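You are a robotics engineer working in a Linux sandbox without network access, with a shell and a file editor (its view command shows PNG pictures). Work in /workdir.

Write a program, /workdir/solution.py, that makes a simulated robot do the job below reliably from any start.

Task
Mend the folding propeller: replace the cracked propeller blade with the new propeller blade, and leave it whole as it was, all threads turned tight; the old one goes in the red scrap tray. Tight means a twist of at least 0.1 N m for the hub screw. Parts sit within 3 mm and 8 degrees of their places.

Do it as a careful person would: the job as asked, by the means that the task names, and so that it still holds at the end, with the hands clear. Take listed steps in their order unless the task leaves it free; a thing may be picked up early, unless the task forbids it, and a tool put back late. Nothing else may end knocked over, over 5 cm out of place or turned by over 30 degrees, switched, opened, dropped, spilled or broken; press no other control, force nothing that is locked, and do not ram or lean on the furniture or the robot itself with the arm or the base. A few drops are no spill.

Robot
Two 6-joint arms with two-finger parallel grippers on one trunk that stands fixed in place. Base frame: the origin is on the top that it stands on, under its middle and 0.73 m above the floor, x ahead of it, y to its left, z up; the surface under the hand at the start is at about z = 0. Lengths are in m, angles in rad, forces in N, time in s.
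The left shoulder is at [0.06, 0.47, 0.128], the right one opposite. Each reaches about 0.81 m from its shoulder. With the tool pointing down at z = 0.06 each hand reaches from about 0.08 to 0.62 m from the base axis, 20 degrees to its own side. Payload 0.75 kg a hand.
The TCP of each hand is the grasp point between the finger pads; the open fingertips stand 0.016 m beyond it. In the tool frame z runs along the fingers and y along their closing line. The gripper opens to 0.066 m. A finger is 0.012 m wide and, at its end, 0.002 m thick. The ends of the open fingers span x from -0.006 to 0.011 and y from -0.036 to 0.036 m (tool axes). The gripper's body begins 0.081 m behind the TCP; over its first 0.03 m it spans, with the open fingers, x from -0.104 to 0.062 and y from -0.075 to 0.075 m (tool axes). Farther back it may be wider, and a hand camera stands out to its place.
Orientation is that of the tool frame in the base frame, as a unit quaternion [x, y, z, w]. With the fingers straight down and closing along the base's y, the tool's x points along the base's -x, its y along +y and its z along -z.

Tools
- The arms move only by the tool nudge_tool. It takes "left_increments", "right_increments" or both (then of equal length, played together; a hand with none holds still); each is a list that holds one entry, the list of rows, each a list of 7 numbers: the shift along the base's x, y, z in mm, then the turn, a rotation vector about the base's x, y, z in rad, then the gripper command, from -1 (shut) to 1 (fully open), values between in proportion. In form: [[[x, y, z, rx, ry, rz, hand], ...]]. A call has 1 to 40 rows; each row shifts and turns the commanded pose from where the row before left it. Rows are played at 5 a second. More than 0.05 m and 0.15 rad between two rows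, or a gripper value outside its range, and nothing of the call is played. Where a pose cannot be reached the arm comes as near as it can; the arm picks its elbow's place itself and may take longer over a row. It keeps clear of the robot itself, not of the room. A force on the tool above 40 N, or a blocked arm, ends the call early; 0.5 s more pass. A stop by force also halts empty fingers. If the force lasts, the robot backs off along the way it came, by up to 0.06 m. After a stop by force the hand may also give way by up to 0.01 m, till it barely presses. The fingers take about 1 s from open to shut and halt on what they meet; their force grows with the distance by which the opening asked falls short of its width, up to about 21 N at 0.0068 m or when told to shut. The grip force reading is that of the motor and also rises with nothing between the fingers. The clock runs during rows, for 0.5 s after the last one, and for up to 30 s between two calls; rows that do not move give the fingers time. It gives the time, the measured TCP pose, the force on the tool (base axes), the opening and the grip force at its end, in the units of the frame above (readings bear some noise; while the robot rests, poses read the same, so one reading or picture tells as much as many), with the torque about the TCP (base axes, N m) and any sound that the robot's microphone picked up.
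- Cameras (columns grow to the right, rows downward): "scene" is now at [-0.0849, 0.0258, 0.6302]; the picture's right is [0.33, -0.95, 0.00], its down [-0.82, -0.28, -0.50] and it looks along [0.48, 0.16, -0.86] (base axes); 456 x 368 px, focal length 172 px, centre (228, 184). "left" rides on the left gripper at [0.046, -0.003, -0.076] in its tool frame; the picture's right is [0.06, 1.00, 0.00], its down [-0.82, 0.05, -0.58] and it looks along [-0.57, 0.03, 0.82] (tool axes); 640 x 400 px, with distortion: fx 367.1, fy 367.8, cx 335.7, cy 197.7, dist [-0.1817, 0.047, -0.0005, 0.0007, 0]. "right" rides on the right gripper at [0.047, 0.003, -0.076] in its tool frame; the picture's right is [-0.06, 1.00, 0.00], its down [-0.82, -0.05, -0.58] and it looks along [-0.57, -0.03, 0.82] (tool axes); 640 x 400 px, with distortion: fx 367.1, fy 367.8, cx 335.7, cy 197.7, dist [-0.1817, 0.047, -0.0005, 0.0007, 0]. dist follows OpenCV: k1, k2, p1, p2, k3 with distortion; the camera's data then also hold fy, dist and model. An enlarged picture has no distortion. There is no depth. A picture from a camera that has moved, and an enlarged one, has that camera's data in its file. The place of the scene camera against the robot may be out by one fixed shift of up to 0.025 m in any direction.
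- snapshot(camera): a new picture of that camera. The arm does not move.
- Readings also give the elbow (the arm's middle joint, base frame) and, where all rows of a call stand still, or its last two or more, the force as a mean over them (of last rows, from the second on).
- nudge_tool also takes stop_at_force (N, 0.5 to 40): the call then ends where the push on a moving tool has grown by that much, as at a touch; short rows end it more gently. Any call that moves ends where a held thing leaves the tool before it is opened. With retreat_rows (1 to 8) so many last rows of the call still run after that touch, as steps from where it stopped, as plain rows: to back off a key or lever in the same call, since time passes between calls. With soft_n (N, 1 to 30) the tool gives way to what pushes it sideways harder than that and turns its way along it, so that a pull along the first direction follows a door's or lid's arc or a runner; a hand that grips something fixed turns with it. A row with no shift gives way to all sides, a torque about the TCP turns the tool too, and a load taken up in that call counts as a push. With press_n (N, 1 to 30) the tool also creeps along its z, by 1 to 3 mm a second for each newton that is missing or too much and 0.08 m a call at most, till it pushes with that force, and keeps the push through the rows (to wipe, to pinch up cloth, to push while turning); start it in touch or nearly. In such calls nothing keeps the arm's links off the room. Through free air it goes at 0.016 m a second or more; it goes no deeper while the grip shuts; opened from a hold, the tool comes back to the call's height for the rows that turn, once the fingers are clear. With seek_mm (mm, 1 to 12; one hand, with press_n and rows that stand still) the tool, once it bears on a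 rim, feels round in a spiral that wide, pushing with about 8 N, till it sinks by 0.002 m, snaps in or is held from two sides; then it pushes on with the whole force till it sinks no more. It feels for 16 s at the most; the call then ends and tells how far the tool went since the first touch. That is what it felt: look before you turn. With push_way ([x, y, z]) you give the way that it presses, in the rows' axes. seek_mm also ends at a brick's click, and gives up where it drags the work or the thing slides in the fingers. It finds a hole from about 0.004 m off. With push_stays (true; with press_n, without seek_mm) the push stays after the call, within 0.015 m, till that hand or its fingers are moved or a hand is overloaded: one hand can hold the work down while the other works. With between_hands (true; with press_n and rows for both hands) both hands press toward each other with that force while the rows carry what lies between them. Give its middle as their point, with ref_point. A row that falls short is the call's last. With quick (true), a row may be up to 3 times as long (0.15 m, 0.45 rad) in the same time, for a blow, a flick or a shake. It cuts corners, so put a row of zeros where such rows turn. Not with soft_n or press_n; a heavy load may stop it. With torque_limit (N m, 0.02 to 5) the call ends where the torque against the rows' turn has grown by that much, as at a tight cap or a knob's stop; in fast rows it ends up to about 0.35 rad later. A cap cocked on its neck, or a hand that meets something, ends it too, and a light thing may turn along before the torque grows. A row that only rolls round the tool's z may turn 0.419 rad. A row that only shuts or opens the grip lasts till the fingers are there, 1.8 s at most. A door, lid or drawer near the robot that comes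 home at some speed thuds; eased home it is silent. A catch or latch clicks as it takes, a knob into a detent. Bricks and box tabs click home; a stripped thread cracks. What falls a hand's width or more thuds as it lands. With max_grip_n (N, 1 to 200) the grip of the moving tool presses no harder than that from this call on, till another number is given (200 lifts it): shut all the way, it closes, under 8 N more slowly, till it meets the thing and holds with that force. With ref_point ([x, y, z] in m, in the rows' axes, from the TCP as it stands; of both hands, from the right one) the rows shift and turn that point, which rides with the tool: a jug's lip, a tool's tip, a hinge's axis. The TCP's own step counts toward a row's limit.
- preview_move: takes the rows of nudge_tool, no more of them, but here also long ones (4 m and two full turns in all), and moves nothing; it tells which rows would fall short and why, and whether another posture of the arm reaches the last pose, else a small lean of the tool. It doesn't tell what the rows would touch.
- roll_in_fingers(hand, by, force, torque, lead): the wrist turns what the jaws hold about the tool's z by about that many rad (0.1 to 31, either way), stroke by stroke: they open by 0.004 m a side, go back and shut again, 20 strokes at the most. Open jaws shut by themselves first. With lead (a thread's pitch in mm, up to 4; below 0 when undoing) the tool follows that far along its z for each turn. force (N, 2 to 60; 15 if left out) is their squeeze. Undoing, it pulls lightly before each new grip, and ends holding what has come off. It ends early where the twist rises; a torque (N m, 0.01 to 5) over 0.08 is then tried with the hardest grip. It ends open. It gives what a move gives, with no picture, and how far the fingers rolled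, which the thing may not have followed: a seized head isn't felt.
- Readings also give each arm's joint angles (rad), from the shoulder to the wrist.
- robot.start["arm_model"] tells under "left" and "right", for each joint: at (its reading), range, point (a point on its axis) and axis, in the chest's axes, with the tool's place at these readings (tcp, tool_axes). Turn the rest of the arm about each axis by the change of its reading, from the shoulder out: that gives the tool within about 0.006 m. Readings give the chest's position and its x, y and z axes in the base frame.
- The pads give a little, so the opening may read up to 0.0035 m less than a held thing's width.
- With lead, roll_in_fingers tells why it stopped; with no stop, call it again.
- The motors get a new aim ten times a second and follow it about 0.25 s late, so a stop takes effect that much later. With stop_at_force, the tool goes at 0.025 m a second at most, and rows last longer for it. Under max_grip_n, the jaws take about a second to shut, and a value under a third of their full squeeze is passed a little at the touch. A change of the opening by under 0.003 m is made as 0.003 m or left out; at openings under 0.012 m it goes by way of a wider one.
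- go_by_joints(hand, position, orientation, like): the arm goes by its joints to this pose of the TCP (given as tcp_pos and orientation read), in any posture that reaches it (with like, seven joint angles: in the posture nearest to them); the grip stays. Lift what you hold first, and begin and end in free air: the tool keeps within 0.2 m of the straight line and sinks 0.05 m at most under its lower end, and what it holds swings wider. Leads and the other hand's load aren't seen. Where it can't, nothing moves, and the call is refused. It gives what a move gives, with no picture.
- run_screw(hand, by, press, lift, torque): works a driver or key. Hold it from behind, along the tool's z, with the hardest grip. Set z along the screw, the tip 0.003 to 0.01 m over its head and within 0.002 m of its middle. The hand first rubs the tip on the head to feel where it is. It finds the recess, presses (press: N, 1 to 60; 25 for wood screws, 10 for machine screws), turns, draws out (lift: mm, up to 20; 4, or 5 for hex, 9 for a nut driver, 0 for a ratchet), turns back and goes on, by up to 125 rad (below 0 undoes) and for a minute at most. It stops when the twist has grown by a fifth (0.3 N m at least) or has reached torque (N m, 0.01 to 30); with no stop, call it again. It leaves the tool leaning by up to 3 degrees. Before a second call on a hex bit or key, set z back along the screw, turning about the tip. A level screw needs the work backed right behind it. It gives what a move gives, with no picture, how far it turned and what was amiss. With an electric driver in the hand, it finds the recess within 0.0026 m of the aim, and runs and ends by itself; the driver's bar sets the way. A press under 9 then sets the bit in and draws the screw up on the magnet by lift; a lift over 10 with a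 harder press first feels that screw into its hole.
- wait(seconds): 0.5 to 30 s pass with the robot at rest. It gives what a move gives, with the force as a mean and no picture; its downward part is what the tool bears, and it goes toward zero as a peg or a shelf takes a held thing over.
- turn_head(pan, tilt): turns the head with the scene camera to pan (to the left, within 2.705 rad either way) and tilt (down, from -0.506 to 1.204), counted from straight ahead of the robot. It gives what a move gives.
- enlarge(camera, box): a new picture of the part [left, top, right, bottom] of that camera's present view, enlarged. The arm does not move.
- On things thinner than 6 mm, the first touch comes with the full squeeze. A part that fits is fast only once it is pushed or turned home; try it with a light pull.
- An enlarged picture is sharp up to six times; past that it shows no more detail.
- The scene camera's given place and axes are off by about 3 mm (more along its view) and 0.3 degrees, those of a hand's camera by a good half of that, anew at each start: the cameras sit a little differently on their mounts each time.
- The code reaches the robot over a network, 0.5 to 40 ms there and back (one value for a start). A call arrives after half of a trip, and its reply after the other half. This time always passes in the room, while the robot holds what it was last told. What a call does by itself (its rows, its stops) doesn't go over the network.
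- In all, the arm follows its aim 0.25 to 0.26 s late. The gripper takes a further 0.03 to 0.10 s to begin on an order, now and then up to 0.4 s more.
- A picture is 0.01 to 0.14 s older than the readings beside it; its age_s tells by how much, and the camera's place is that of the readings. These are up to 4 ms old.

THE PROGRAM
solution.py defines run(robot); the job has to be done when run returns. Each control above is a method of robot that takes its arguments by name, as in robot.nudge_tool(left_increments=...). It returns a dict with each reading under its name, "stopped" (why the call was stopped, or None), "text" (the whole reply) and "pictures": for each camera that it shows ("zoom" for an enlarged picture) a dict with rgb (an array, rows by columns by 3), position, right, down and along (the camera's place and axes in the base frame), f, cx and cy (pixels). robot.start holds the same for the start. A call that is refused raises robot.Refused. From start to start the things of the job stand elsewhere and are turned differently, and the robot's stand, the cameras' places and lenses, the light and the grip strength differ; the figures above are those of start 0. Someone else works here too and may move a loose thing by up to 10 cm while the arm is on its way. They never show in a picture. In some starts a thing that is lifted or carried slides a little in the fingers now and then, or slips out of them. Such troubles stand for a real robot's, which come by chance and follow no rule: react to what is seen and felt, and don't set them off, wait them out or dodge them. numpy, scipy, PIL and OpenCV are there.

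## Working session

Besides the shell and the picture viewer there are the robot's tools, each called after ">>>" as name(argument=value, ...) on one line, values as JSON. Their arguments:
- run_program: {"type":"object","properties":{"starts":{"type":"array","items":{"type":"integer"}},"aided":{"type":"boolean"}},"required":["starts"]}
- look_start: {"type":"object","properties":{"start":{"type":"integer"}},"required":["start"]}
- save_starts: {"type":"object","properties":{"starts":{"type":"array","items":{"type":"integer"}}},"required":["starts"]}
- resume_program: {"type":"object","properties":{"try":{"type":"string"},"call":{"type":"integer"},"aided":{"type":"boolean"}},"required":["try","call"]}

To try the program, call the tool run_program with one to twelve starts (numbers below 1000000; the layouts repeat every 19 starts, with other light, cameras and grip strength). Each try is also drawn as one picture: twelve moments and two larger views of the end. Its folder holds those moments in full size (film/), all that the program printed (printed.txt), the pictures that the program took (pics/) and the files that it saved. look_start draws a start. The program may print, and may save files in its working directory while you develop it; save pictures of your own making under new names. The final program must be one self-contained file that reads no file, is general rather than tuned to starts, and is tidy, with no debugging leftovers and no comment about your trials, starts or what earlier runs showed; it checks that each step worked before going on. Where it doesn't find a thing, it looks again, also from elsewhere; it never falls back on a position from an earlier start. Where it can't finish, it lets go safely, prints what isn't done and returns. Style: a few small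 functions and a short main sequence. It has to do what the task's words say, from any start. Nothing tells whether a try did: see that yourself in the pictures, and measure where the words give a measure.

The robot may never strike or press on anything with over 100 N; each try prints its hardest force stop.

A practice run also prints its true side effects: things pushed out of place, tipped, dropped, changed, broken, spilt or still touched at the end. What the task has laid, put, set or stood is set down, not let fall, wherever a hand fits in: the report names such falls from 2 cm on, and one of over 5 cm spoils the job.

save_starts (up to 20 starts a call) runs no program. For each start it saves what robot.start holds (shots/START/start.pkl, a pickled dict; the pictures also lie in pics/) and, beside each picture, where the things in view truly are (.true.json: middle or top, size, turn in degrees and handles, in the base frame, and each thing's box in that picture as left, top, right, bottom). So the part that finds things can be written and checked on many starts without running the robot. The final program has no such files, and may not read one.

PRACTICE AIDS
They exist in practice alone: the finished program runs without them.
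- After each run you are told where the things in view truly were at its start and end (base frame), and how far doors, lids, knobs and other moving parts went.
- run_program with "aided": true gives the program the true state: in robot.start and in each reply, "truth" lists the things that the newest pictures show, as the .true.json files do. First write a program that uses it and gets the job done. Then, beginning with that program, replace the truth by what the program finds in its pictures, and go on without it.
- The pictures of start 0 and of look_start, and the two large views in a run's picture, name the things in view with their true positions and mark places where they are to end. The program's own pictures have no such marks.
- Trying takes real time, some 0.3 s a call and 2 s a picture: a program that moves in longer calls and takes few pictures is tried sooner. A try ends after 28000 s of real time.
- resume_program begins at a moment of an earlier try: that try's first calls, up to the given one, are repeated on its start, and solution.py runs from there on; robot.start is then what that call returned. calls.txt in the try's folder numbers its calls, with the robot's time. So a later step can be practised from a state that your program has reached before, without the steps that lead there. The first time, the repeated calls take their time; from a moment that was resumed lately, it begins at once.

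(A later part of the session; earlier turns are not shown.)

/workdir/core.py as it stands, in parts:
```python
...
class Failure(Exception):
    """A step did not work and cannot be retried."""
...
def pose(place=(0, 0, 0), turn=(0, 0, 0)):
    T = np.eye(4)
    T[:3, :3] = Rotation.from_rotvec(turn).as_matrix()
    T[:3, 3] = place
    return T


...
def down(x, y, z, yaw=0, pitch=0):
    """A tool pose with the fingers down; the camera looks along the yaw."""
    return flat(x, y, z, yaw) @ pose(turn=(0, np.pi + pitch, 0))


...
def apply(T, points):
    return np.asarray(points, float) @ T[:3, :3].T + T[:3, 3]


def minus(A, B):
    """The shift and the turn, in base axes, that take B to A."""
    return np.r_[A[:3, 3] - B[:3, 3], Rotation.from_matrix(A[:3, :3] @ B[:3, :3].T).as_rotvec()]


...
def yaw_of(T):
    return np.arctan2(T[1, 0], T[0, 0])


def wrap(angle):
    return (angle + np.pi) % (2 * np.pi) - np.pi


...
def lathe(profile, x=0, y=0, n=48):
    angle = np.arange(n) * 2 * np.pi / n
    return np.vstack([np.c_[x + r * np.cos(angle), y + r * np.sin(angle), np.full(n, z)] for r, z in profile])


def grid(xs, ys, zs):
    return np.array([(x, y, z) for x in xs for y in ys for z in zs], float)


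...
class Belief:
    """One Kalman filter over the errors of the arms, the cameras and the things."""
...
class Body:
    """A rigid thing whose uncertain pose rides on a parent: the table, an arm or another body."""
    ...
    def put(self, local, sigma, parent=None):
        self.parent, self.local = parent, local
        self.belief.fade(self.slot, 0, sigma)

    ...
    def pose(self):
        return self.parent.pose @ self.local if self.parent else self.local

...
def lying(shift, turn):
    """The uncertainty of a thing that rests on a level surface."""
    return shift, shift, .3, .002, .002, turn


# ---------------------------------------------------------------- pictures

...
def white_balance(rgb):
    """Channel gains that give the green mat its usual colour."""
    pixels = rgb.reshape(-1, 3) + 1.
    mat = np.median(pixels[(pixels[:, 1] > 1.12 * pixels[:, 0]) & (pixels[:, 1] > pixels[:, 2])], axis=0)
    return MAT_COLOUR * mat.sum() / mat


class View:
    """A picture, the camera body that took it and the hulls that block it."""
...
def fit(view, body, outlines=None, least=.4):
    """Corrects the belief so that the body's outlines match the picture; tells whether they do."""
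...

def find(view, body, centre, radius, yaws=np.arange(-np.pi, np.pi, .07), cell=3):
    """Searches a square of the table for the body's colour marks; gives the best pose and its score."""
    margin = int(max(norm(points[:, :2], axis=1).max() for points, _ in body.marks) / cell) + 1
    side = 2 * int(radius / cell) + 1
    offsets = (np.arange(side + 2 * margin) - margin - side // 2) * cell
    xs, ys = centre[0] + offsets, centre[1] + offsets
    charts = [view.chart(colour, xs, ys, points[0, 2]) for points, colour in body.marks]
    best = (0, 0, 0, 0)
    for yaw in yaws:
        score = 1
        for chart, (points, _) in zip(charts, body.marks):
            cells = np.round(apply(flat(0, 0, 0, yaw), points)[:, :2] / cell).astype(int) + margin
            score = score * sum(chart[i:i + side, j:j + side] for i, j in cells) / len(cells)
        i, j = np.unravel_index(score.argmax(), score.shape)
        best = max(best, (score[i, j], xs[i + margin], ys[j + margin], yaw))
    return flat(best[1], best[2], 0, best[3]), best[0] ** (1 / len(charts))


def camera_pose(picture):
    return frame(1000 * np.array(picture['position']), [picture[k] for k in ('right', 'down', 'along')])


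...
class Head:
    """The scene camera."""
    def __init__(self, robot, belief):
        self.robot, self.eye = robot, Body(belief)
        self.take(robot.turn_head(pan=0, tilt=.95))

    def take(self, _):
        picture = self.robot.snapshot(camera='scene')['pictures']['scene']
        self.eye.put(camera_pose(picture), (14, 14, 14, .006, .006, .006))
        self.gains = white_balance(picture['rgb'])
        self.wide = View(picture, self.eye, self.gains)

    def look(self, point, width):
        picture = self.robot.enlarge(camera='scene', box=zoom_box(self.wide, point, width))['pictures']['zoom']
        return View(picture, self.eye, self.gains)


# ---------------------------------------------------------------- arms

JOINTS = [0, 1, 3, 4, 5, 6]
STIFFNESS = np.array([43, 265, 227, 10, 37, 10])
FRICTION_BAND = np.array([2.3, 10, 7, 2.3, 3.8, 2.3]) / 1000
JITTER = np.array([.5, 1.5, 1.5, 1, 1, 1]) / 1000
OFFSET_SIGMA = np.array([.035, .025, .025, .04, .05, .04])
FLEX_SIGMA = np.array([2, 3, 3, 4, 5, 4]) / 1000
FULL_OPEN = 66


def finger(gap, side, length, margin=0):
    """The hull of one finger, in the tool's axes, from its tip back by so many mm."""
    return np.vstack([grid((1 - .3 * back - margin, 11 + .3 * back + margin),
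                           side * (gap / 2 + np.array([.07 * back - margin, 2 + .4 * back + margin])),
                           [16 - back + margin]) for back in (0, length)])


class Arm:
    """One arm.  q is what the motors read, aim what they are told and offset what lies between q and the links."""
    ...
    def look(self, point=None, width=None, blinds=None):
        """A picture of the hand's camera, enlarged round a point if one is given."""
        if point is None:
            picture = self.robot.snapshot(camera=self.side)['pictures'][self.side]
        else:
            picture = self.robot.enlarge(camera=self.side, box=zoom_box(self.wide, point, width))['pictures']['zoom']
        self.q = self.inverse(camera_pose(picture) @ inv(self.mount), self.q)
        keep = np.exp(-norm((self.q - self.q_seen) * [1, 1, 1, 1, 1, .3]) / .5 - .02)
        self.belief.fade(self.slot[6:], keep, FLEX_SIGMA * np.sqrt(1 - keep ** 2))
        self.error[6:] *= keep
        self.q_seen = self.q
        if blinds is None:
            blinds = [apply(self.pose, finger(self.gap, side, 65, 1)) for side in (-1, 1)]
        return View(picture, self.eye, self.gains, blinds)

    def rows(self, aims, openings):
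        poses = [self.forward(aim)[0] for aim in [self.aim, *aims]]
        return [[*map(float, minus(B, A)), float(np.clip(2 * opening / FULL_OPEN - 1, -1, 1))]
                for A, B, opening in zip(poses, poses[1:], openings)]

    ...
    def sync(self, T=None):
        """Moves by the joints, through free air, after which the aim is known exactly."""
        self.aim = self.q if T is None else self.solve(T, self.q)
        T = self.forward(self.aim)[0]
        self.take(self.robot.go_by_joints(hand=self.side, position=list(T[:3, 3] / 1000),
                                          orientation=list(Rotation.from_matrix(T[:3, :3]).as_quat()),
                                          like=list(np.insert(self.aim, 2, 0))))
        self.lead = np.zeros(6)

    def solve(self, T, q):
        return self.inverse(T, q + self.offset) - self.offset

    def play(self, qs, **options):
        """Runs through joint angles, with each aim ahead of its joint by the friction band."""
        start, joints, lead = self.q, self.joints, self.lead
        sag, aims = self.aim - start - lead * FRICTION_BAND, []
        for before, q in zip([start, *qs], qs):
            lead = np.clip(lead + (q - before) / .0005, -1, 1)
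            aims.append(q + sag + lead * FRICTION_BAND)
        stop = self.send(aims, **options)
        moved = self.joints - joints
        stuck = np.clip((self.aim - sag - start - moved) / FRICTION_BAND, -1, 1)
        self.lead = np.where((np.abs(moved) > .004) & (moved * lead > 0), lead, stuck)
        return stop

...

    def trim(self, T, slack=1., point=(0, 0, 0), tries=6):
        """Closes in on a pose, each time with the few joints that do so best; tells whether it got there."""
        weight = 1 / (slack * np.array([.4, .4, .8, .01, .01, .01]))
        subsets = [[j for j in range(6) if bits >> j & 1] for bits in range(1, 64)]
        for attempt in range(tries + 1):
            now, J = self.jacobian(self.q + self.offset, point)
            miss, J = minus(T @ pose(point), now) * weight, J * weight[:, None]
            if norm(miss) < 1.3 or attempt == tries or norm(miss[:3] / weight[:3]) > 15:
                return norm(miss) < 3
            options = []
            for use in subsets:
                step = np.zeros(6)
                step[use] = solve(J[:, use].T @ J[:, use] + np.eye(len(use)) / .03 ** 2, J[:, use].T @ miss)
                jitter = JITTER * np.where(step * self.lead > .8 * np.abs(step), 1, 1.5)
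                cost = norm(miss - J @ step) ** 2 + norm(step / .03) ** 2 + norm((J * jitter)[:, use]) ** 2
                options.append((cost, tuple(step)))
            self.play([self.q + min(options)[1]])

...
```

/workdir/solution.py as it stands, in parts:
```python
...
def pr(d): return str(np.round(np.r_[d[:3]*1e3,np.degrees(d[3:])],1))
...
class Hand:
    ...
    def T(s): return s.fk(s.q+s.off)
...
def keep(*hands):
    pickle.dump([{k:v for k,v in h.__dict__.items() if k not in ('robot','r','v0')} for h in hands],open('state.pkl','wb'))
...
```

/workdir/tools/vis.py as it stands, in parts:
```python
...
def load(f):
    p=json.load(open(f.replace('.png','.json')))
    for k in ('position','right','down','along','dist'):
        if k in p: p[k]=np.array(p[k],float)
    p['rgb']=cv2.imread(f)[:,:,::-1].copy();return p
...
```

View /tmp/m.png

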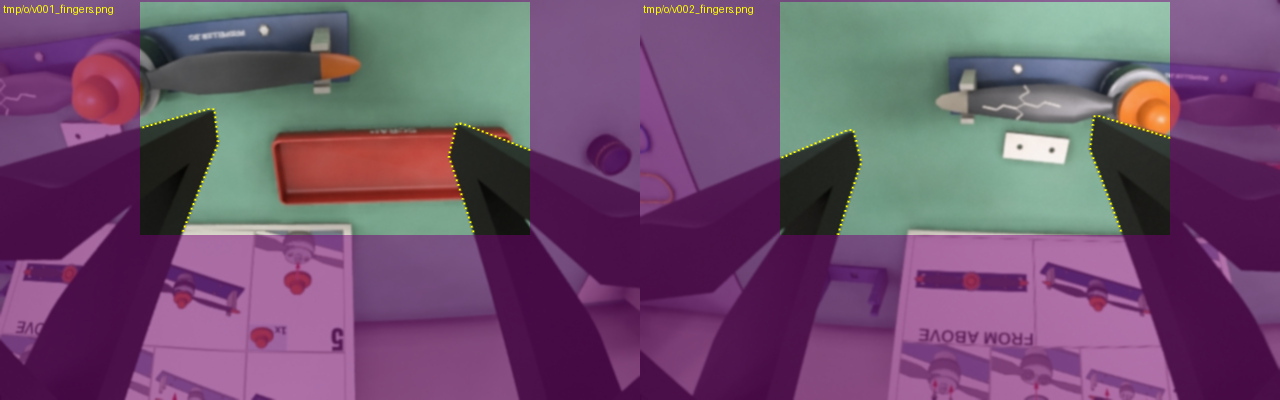

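```bash
cd /workdir; python3 - <<'E'
s=open('core.py').read()
s=s.replace("""    return np.vstack([grid((1 - .3 * back - margin, 11 + .3 * back + margin),
                           side * (gap / 2 + np.array([.07 * back - margin, 2 + .4 * back + margin])),
                           [16 - back + margin]) for back in (0, length)])""","""    return np.vstack([grid((-1.3 - .3 * back - margin, 9 + .185 * back + margin),
                           side * (gap / 2 + np.array([.07 * back - margin, 1.6 + .4 * back + margin])),
                           [16 - back]) for back in (0, length)])""")
s=s.replace("yaws=np.arange(-np.pi, np.pi, .07), cell=3","yaws=np.arange(-np.pi, np.pi, .035), cell=2")
s=s.replace("finger(self.gap, side, 65, 1)","finger(self.gap, side, 72, .7)")
s=s.replace("""        self.take(robot.turn_head(pan=0, tilt=.95))

    def take(self, _):
        picture = self.robot.snapshot""","""        robot.turn_head(pan=0, tilt=.95)
        picture = self.robot.snapshot""")
open('core.py','w').write(s)
E
cat > models.py <<'E'


# ---------------------------------------------------------------- the things

def handle(profile):
    """Rounded square sections along x; the driver's axis is the x axis, 15.5 above the table."""
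    angle = np.arange(32) * np.pi / 16
    square = np.c_[np.cos(angle), np.sin(angle)]
    square /= norm(square, 3.2, axis=1, keepdims=True)
    return np.vstack([np.c_[np.full(32, x), square * [r, .91 * r] + [0, 15.5]] for x, r in profile])


def aerofoil(profile):
    return np.vstack([grid([x], sides, [5]) for x, *sides in profile])


BASE = [(grid((-30, 30), (-180, 180), (0, 6)), 'blue')] + [
    (lathe([(4.3, 8.4)], x, y), 'light') for x in (-19.5, 19.5) for y in (-110, 110)]
CAP = [(lathe([(26.7, 0), (26.7, 7.3), (14.5, 14.3)]), 'orange'),
       (lathe([(14, 14), (14, 25), (11.4, 31.2), (6.5, 34.3), (2, 36)]), 'orange')]
HUB = [(lathe([(27, 72), (27, 75.3), (26.3, 76)]), 'any'), (lathe([(7.5, 76), (7.5, 87.5)]), 'any'),
       (lathe([(3, 88), (3, 98)]), 'any')] + [(lathe([(5.25, 76), (5.25, 78.7), (4.4, 80)], 0, y), 'any') for y in (-18, 18)]
TRAY = [(grid((-115, 115), (-37.5, 37.5), (0, 22)), 'red')]
DRIVER = [(handle([(-102, 7), (-100, 12), (-96, 15.5), (-90, 16.8), (-84, 17)]), 'yellow'),
          (handle([(-84, 17), (-50, 17), (-40, 15.8), (-20, 12.2)]), 'dark'),
          (handle([(-20, 12.2), (-8, 13.3), (-2, 12), (2, 7)]), 'yellow'),
          (handle([(2, 3), (97, 3), (102, .5)]), 'solid')]
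BLADE = [(lathe([(12, 0), (12, 10)]), 'solid'),
         (aerofoil([(25, -9, 9), (50, -14, 14), (75, -16.5, 16.5), (110, -15, 15), (145, -10, 10), (162, -6, 6), (168, -2, 2)]), 'solid')]

JIG_MARKS = [(grid((-24, -18), np.r_[-150:-59:15, 60:151:15], [6]), 'blue'), (lathe([(10, 88), (20, 88)], n=8), 'orange'),
             (grid([-42], np.r_[-170:171:20], [0]), 'mat')]
TRAY_MARKS = [(grid(np.r_[-108:109:18], (-28, 0, 28), [15]), 'red'), (grid((-130, 130), (-20, 0, 20), [15]), 'mat')]
DRIVER_MARKS = [(grid((-95, -89), (-8, 0, 8), [18]), 'yellow'), (grid((-13, -5), (-6, 0, 6), [18]), 'yellow'),
                (grid(np.r_[-75:-25:12], (-8, 8), [18]), 'solid'), (grid(np.r_[20:91:10], [0], [15]), 'solid'),
                (grid(np.r_[-90:91:20], (-28, 28), [15]), 'mat')]
BLADE_MARKS = [(grid((150, 155, 160), (-2, 2), [5]), 'orange'),
               (np.vstack([grid(np.r_[-6:140:12], [0], [5]), grid((60, 80, 100), (-10, 10), [5])]), 'solid'),
               (np.vstack([grid(np.r_[0:161:20], (-24, 24), [5]), grid((-22, 178), (-8, 0, 8), [5])]), 'mat')]
E
cat > /tmp/t.py <<'E'
exec(open('/workdir/core.py').read()+open('/workdir/models.py').read()+open('/workdir/dev.py').read())
import os,time;os.makedirs('/tmp/o',exist_ok=True);os.chdir('/tmp/o');os.system('rm -f *.png')
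lay=pickle.load(open('/workdir/layouts.pkl','rb'));LOUD[0]=0
for i in range(19):
    p=pickle.load(open(f'/workdir/shots/{i}/start.pkl','rb'))['pictures']['scene'];B=Belief();eye=Body(B);eye.put(camera_pose(p),(14,14,14,.006,.006,.006))
    v=View(p,eye,white_balance(p['rgb']));L=lay[i];t=time.time();s=''
    for name,ol,mk,tr in (('jig',BASE+[(h+[0,0,75],c) for h,c in CAP],JIG_MARKS,(*L.get('hub',(.255,-.05)),0)),('tray',TRAY,TRAY_MARKS,L['tray']),('drv',DRIVER,DRIVER_MARKS,L['drv']),('new',BLADE,BLADE_MARKS,L['new'])):
        b=Body(B,name,ol,mk);T,sc=find(v,b,(250,-30),370);b.put(T,lying(30 if name=='jig' else 6,.06));ok=fit(v,b,least=.25)
        c=apply(b.pose,(78,0,0) if name=='new' else (0,0,0))[:2]-1000*np.array(tr[:2])
        s+=' %s %.2f %d %4.0f %4.0f %4.0f |'%(name,sc,ok,*c,np.degrees(wrap(yaw_of(b.pose)-np.radians(tr[2]))))
    print(i,s,'%.0f'%(time.time()-t))
E
python3 /tmp/t.py
```

```text
0  jig 0.98 1   15   -8    0 | tray 1.00 1   13  -10    0 | drv 0.83 1    8  -15    1 | new 0.98 1    6  -10   -0 | 2
1  jig 0.93 1    9    0   -1 | tray 1.00 1   13    0   -1 | drv 0.84 1    1   -3    1 | new 0.76 1  184  -80  107 | 2
2  jig 0.97 1  -12    2    0 | tray 1.00 1  -12    4   -1 | drv 0.81 1  -33   10   13 | new 0.92 1  -22    5   -0 | 2
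3  jig 0.99 1    2   -9    0 | tray 0.99 1    1  -10 -179 | drv 0.94 1   -0  -15    2 | new 0.91 1    1  -10   -0 | 2
4  jig 0.97 1    3    4    0 | tray 1.00 1    1    4  177 | drv 0.92 1    1   -1    0 | new 0.97 1   -3    5   -0 | 2
5  jig 0.99 1    4   12    0 | tray 1.00 1    3   14  179 | drv 0.98 1    1    9    1 | new 1.00 1   -1   13   -0 | 2
6  jig 0.99 1   13    2   -0 | tray 1.00 1   19    4  180 | drv 0.93 1    6    0    2 | new 0.93 1    8    3   -1 | 2
7  jig 0.97 1    4  -17   -0 | tray 1.00 1    5  -16 -179 | drv 0.99 1   -9  -18    0 | new 0.84 1   -4  -15   -0 | 2
8  jig 0.95 1   -4   -8    0 | tray 1.00 1   -5   -6   -3 | drv 0.96 1   -9  -12    1 | new 0.99 1   -8   -8   -1 | 2
9  jig 0.98 1   -4    7    0 | tray 1.00 1   -5    8  180 | drv 0.98 1   -7    2   -0 | new 1.00 1   -9    6   -0 | 2
10  jig 0.98 1   13    4    0 | tray 1.00 1   13    6    0 | drv 0.88 1    8    1    1 | new 0.94 1    5    5    1 | 2
11  jig 0.98 1   11   -5    0 | tray 1.00 1   15   -4 -180 | drv 0.94 1    7  -11    2 | new 0.99 1    8   -7    0 | 2
12  jig 0.98 1   14    3   -0 | tray 1.00 1   16    4 -179 | drv 0.98 1   11    1   -0 | new 1.00 1   12    4   -1 | 2
13  jig 0.93 1   -4   -6    0 | tray 1.00 1   -5   -6    1 | drv 0.85 1   -9  -13    1 | new 0.93 1  -14   -9    0 | 2
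14  jig 0.94 1   10   15    0 | tray 0.99 1   11   14  180 | drv 0.96 1    6   11    0 | new 0.95 1    2   14    0 | 2
15  jig 0.97 1    9    6   -0 | tray 1.00 1   12    6    2 | drv 0.87 1    7    2    0 | new 0.93 1    8    6   -0 | 2
16  jig 0.98 1   15   -3    0 | tray 0.82 1   30   -4 -170 | drv 0.72 1   16   -3    2 | new 0.94 1   17   -2    0 | 2
17  jig 0.98 1    0   15    0 | tray 1.00 1    3   16   -0 | drv 0.97 1   -8   11    1 | new 0.94 1   -4   15    0 | 2
18  jig 0.98 1    2   -9    0 | tray 1.00 1    4   -8    0 | drv 0.89 1   -1 -114  175 | new 0.95 1    2  -11   -0 | 2
```

```bash
cd /workdir; cat > mk <<'E'
#!/bin/bash
cd /workdir; touch job.py; cat core.py models.py job.py dev.py e.py > solution.py
E
chmod +x mk; cat > e.py <<'E'
def run(robot):
    B=Belief();R=Arm(robot,B,'right')
    def ok(T):
        A=R.read;rows=[]
        for C in (down(300,-150,T[2,3]+1,yaw),T): d=minus(C,A);A=C;rows.append([*map(float,d),1.])
        return 'every row is in reach' in robot.preview_move(right_increments=[rows])
    print(R.limits.T)
    for z in (20,130,260):
      for yaw in (0,1.57,-1.2,3.0):
        out=[]
        for ang in (-90,-60,-30,0):
            lo,hi=40,296
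            for i in range(6):
                m=(lo+hi)/2;a=np.radians(ang)
                if ok(down(m*np.cos(a),m*np.sin(a),z,yaw)): hi=m
                else: lo=m
            out.append(hi)
        print(z,yaw,out)
E
./mk; python3 - <<'E'
import json,glob
for i in range(19):
    d=json.load(open(glob.glob(f'/workdir/shots/{i}/pics/*scene.true.json')[0]));d=d if isinstance(d,list) else d.get('things',d)
    g={t['name']:t for t in d};l=g['propeller leaflet'];t=g['red scrap tray'];c=lambda t:t.get('centre') or t.get('middle')
    print(i,c(l),l['size'],l['yaw'],'tray',c(t)[:2],'gap %.0f'%(1000*(c(l)[0]-l['size'][1]/2-c(t)[0])))
E
```

```text
0 [0.589, 0.02, 0.133] [0.42, 0.193, 0.265] -89.0 tray [0.42, 0.22] gap 72
1 [0.639, -0.084, 0.133] [0.42, 0.193, 0.265] -91.0 tray [0.47, 0.17] gap 73
2 [0.626, -0.075, 0.133] [0.42, 0.193, 0.265] -90.0 tray [0.47, 0.17] gap 60
3 [0.519, 0.016, 0.133] [0.42, 0.193, 0.265] -92.0 tray [0.347, 0.028] gap 76
4 [0.635, -0.139, 0.133] [0.42, 0.193, 0.265] -92.0 tray [0.47, 0.07] gap 68
5 [0.594, -0.029, 0.133] [0.42, 0.193, 0.265] -90.0 tray [0.42, 0.17] gap 77
6 [0.581, 0.012, 0.133] [0.42, 0.193, 0.265] -88.0 tray [0.42, 0.17] gap 64
7 [0.637, -0.043, 0.133] [0.42, 0.193, 0.265] -91.0 tray [0.47, 0.17] gap 70
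8 [0.63, -0.029, 0.133] [0.42, 0.193, 0.265] -93.0 tray [0.47, 0.17] gap 64
9 [0.531, -0.024, 0.133] [0.42, 0.193, 0.265] -87.0 tray [0.37, 0.17] gap 64
10 [0.583, -0.066, 0.133] [0.42, 0.193, 0.265] -89.0 tray [0.42, 0.12] gap 66
11 [0.64, 0.068, 0.133] [0.42, 0.193, 0.265] -89.0 tray [0.47, 0.17] gap 74
12 [0.59, -0.051, 0.133] [0.42, 0.193, 0.265] -91.0 tray [0.42, 0.17] gap 73
13 [0.639, -0.095, 0.133] [0.42, 0.193, 0.265] -91.0 tray [0.47, 0.12] gap 73
14 [0.637, -0.055, 0.133] [0.42, 0.193, 0.265] -90.0 tray [0.47, 0.12] gap 70
15 [0.578, -0.121, 0.133] [0.42, 0.193, 0.265] -90.0 tray [0.42, 0.12] gap 61
16 [0.626, 0.082, 0.133] [0.42, 0.193, 0.265] -86.0 tray [0.424, 0.05] gap 105
17 [0.58, -0.067, 0.133] [0.42, 0.193, 0.265] -90.0 tray [0.42, 0.12] gap 63
18 [0.594, -0.055, 0.133] [0.42, 0.193, 0.265] -90.0 tray [0.42, 0.12] gap 77
```

>>> run_program(starts=[10])

```text
start 10: the program ran to its end; ended at 11 s after 288 calls; force stops 0; side effects: none; picture: runs/041_start10/film.png
truly, at the start (base frame, m): propeller blade middle [0.305, -0.004, 0.067], turned 90.0 degrees; propeller blade middle [0.228, 0.184, 0.005], turned 71.0 degrees; hub plate middle [0.305, -0.1, 0.08], turned -90.0 degrees; spinner cap middle [0.305, -0.1, 0.094], turned -90.0 degrees; cracked propeller blade middle [0.305, -0.196, 0.067], turned -90.0 degrees; scrap top [0.42, 0.12, 0.004], turned -90.0 degrees; red scrap tray middle [0.42, 0.12, 0.011], turned -90.0 degrees; screw block middle [0.4, -0.156, 0.004], turned -108.0 degrees; cross screwdriver middle [0.143, -0.237, 0.015], turned 109.0 degrees; propeller leaflet middle [0.583, -0.066, 0.133], turned -89.0 degrees; camera lens middle [0.41, 0.355, 0.015], turned -90.0 degrees; lens cap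 middle [0.225, 0.355, 0.006], turned -90.0 degrees; gimbal yoke middle [0.57, -0.43, 0.033], turned -92.0 degrees
truly, at the end (base frame, m): propeller blade middle [0.305, -0.004, 0.067], turned 90.0 degrees; propeller blade middle [0.228, 0.184, 0.005], turned 71.0 degrees; hub plate middle [0.305, -0.1, 0.08], turned -90.0 degrees; spinner cap middle [0.305, -0.1, 0.094], turned -90.0 degrees; cracked propeller blade middle [0.305, -0.196, 0.067], turned -90.0 degrees; scrap top [0.42, 0.12, 0.004], turned -90.0 degrees; red scrap tray middle [0.42, 0.12, 0.011], turned -90.0 degrees; screw block middle [0.4, -0.156, 0.004], turned -108.0 degrees; cross screwdriver middle [0.143, -0.237, 0.015], turned 109.0 degrees; propeller leaflet middle [0.583, -0.066, 0.133], turned -89.0 degrees; camera lens middle [0.41, 0.355, 0.015], turned -90.0 degrees; lens cap middle [0.225, 0.355, 0.006], turned -90.0 degrees; gimbal yoke middle [0.57, -0.43, 0.033], turned -92.0 degrees
[[-3.054 -1.815  0.035 -3.054 -1.833 -3.054]
 [ 3.054  1.222  3.107  3.054  2.199  3.054]]
20 0 [296, 244.0, 176.0, 172.0]
20 1.57 [296, 236.0, 168.0, 168.0]
20 -1.2 [296, 248.0, 176.0, 176.0]
20 3.0 [296, 240.0, 172.0, 168.0]
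130 0 [296, 244.0, 176.0, 172.0]
130 1.57 [296, 236.0, 168.0, 168.0]
130 -1.2 [296, 248.0, 176.0, 176.0]
130 3.0 [296, 240.0, 172.0, 168.0]
260 0 [296, 244.0, 172.0, 172.0]
260 1.57 [296, 236.0, 168.0, 168.0]
260 -1.2 [296, 248.0, 176.0, 176.0]
260 3.0 [296, 240.0, 172.0, 168.0]
```

```bash
cd /workdir
python3 - <<'E'
s=open('core.py').read()
s=s.replace("""        self.wide = View(picture, self.eye, self.gains)

    def forward""","""        self.wide = View(picture, self.eye, self.gains)
        self.limit_swing()

    def limit_swing(self):
        \"\"\"Finds how far the shoulder may swing toward the trunk.\"\"\"
        free, blocked = self.q[0], 2.
        for _ in range(8):
            swing = (free + blocked) / 2
            rows = self.rows([np.r_[angle, self.q[1:]] for angle in np.linspace(self.q[0], swing, 6)], [FULL_OPEN] * 6)
            if 'every row is in reach' in self.robot.preview_move(**{self.side + '_increments': [rows]}):
                free = swing
            else:
                blocked = swing
        self.limits[0, 1] = free

    def forward""")
s=s.replace("""    def play(self, qs""","""    def plan(self, T, margin=1.):
        \"\"\"The joint angles for a pose, or None where it is not in easy reach.\"\"\"
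        q = self.solve(T, np.array([.9, .2, 1.4, 0, 1.4, 0]))
        q[5] = wrap(q[5])
        room = margin * np.array([.025, .1, .1, .1, .08, .05])
        within = np.all((q > self.limits[:, 0] + room) & (q < self.limits[:, 1] - room)) and q[2] > STRAIGHT_ELBOW
        return q if within and norm(minus(T, self.forward(q + self.offset)[0])) < .01 else None

    def play(self, qs""")
s=s.replace("""    def trim(self""","""    def swing(self, T, step=30):
        \"\"\"Goes to a pose in free air on a line in joint space, which stays within the joints' limits.\"\"\"
        q = self.plan(T, .3)
        if q is None:
            raise Failure(f'the {self.side} arm cannot reach {T[:3, 3].round()}')
        poses = [self.forward(between)[0] for between in np.linspace(self.q, q, 9)]
        ways = np.array([minus(B, A) for A, B in zip(poses, poses[1:])])
        count = int(8 * max(norm(ways[:, :3], axis=1).max() / step, norm(ways[:, 3:], axis=1).max() / .11)) + 1
        stop = self.play(list(np.linspace(self.q, q, count + 1)[1:]))
        if stop or np.abs(self.q - q).max() > .06:
            raise Failure(f'the {self.side} arm was held up on its way: {stop}')

    def trim(self""")
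s=s.replace("FULL_OPEN = 66\n","FULL_OPEN = 66\nSTRAIGHT_ELBOW = .7\n")
s=s.replace("""        self.aim = self.q if T is None else self.solve(T, self.q)
""","""        self.aim = self.q if T is None else self.plan(T, 0)
""")
s=s.replace("""        return View(picture, self.eye, self.gains)


# ---------------------------------------------------------------- arms""","""        return View(picture, self.eye, self.gains, blinds)


# ---------------------------------------------------------------- arms""").replace("def look(self, point, width):","def look(self, point, width, blinds=()):")
open('core.py','w').write(s)
E
cat > job.py <<'E'


# ---------------------------------------------------------------- the bench

SAFE_Z = 170


class Bench:
    """The robot's parts and the things of the job."""

    def __init__(self, robot):
        self.robot, self.belief = robot, Belief()
        self.left, self.right = (Arm(robot, self.belief, side) for side in ('left', 'right'))
        self.head = Head(robot, self.belief)
        self.jig = Body(self.belief, 'jig', BASE, JIG_MARKS)
        self.cap = Body(self.belief, 'cap', CAP)
        self.tray = Body(self.belief, 'tray', TRAY, TRAY_MARKS)
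        self.driver = Body(self.belief, 'screwdriver', DRIVER, DRIVER_MARKS)
        self.new = Body(self.belief, 'new blade', BLADE, BLADE_MARKS)


def calibrate_fingers(arm):
    """Finds where the camera sits relative to the fingertips."""
    fingers = Body(arm.belief, 'fingers', [(finger(arm.gap, side, 50), 'dark') for side in (-1, 1)])
    fingers.put(pose(), np.zeros(6), arm)
    return fit(arm.look(apply(arm.pose, (2, 0, 14)), 105, blinds=()), fingers)


def survey(bench):
    head, jig = bench.head, bench.jig
    view = head.look(np.array([250, -30, 0]), 900)
    place, score = find(view, jig, (250, -30), 370)
    jig.put(place, lying(30, .06))
    capped = BASE + [(hull + (0, 0, 75), channel) for hull, channel in CAP]
    fit(head.look(place[:3, 3], 450), jig, capped)
    for thing in (bench.tray, bench.driver, bench.new):
        place, score = find(view, thing, (250, -30), 370)
        thing.put(place, lying(10, .06))
        print(thing.name, score)
        fit(head.look(place[:3, 3], 380), thing, least=.25)
    arm = bench.right
    for hover in (down(-25, 0, 170), down(-90, -110, 170, .6, -.2), down(-20, 10, 150, -.5)):
        arm.swing(jig.pose @ hover)
        fit(arm.look(), jig, capped)
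E
cat > e.py <<'E'
def run(robot):
    b=Bench(robot);R=b.right;print(R.limits[0],b.left.limits[0])
    for a in (b.left,R): calibrate_fingers(a);print(pr(minus(a.eye.local,a.mount)))
    b.left.swing(down(300,330,220,-.5))
    survey(b);print(np.degrees(R.error),np.degrees(np.sqrt(np.diag(b.belief.cov)[R.slot])))
    for t in (b.jig,b.tray,b.driver,b.new): print(t.name,t.pose[:3,3],np.degrees(yaw_of(t.pose)))
    keep(b)
E
./mk
```

```text
(no output)
```

>>> run_program(starts=[10], aided=true)

```text
start 10: the program ran to its end; ended at 14 s after 32 calls; force stops 0; side effects: none; picture: runs/042_start10/film.png
truly, at the start (base frame, m): propeller blade middle [0.305, -0.004, 0.067], turned 90.0 degrees; propeller blade middle [0.228, 0.184, 0.005], turned 71.0 degrees; hub plate middle [0.305, -0.1, 0.08], turned -90.0 degrees; spinner cap middle [0.305, -0.1, 0.094], turned -90.0 degrees; cracked propeller blade middle [0.305, -0.196, 0.067], turned -90.0 degrees; scrap top [0.42, 0.12, 0.004], turned -90.0 degrees; red scrap tray middle [0.42, 0.12, 0.011], turned -90.0 degrees; screw block middle [0.4, -0.156, 0.004], turned -108.0 degrees; cross screwdriver middle [0.143, -0.237, 0.015], turned 109.0 degrees; propeller leaflet middle [0.583, -0.066, 0.133], turned -89.0 degrees; camera lens middle [0.41, 0.355, 0.015], turned -90.0 degrees; lens cap middle [0.225, 0.355, 0.006], turned -90.0 degrees; gimbal yoke middle [0.57, -0.43, 0.033], turned -92.0 degrees
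truly, at the end (base frame, m): propeller blade middle [0.305, -0.004, 0.067], turned 90.0 degrees; propeller blade middle [0.228, 0.184, 0.005], turned 71.0 degrees; hub plate middle [0.305, -0.1, 0.08], turned -90.0 degrees; spinner cap middle [0.305, -0.1, 0.094], turned -90.0 degrees; cracked propeller blade middle [0.305, -0.196, 0.067], turned -90.0 degrees; scrap top [0.42, 0.12, 0.004], turned -90.0 degrees; screw block middle [0.4, -0.156, 0.004], turned -108.0 degrees; lens cap middle [0.225, 0.355, 0.006], turned -90.0 degrees; camera lens middle [0.41, 0.355, 0.015], turned -90.0 degrees; large silver thumb nut middle [0.225, 0.43, 0.007], turned -90.0 degrees; cross screwdriver middle [0.143, -0.237, 0.015], turned 109.0 degrees; survey camera middle [0.41, 0.465, 0.022], turned -90.0 degrees; pan motor middle [0.225, 0.505, 0.01], turned -90.0 degrees; red scrap tray middle [0.42, 0.12, 0.011], turned -90.0 degrees; propeller leaflet middle [0.583, -0.066, 0.133], turned -89.0 degrees; gimbal mounting plate middle [0.31, 0.63, 0.024], turned -90.0 degrees
[-3.054  1.346] [-3.054  1.344]
  fit1 fingers True 120 148 rel [ 0.1  0.2 -2.1  0.   0.   0. ] at [ 348.6   54.7  254.4   -0.4 -179.5   -1.1]
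[-1.  -0.1  1.8  0.  -0.  -0. ]
  fit2 fingers True 111 152 rel [ 0.5 -1.4 -2.2  0.  -0.  -0. ] at [ 299.2 -187.2  253.2    0.5 -179.5    0.9]
[-2.4 -0.6  1.  -0.  -0.   0. ]
  fit3 jig True 121 271 rel [ 0.9 -2.6 10.6  0.1  0.2  0.4] at [317.6 -97.2  -0.    0.   -0.    0.1]
tray 1.0
  fit4 tray True 74 147 rel [-1.6 -2.3  3.4 -0.2  3.3  4.6] at [429.9 123.3  -0.    0.    0.   89.2]
screwdriver 0.99415934
  fit5 screwdriver True 65 161 rel [-3.7  1.9 -1.6 -0.   0.8  1. ] at [ 152.6 -237.7    0.    -0.     0.   109.5]
new blade 0.99936664
  fit6 new blade True 34 91 rel [ 1.2 -1.5  1.5  0.  -0.6 -0.9] at [211.4 111.2  -0.   -0.    0.   71.7]
  fit7 jig True 193 402 rel [ -8.9 -14.9 -11.4   1.9  -1.9   2.1] at [ 312.4 -101.8    0.     0.    -0.    -0. ]
  fit8 jig True 162 264 rel [ 1.2  0.5 -1.3  0.1 -0.   0. ] at [ 310.  -102.4    0.     0.    -0.    -0.1]
  fit9 jig True 130 298 rel [-0.   0.3 -0.8 -0.   0.1  0. ] at [ 310.3 -102.2    0.     0.    -0.    -0.1]
[ 0.04   0.461 -0.341 -1.485 -1.364 -2.411 -0.02   0.05   0.014 -0.009 -0.038 -0.009] [0.482 0.432 0.574 0.248 0.377 0.496 0.093 0.135 0.146 0.17  0.211 0.188]
jig [ 310.339 -102.195    0.03 ] -0.10426553183183301
tray [424.544 118.667  -0.015] 88.97500530657386
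screwdriver [ 145.167 -240.357    0.005] 109.3527402365933
new blade [205.714 108.049  -0.015] 71.55917793700371
```

```bash
cd /workdir && ls && wc -l core.py models.py job.py dev.py e.py && cat mk
```

```text
core.py
dev.py
e.py
job.py
layouts.pkl
lib0.py
lib1.py
lib2.py
mk
models.py
pics
runs
shots
solution.py
start0
t1.py
t2.py
t3.py
tools
  571 core.py
   39 models.py
   44 job.py
   37 dev.py
    7 e.py
  698 total
#!/bin/bash
cd /workdir; touch job.py; cat core.py models.py job.py dev.py e.py > solution.py
```

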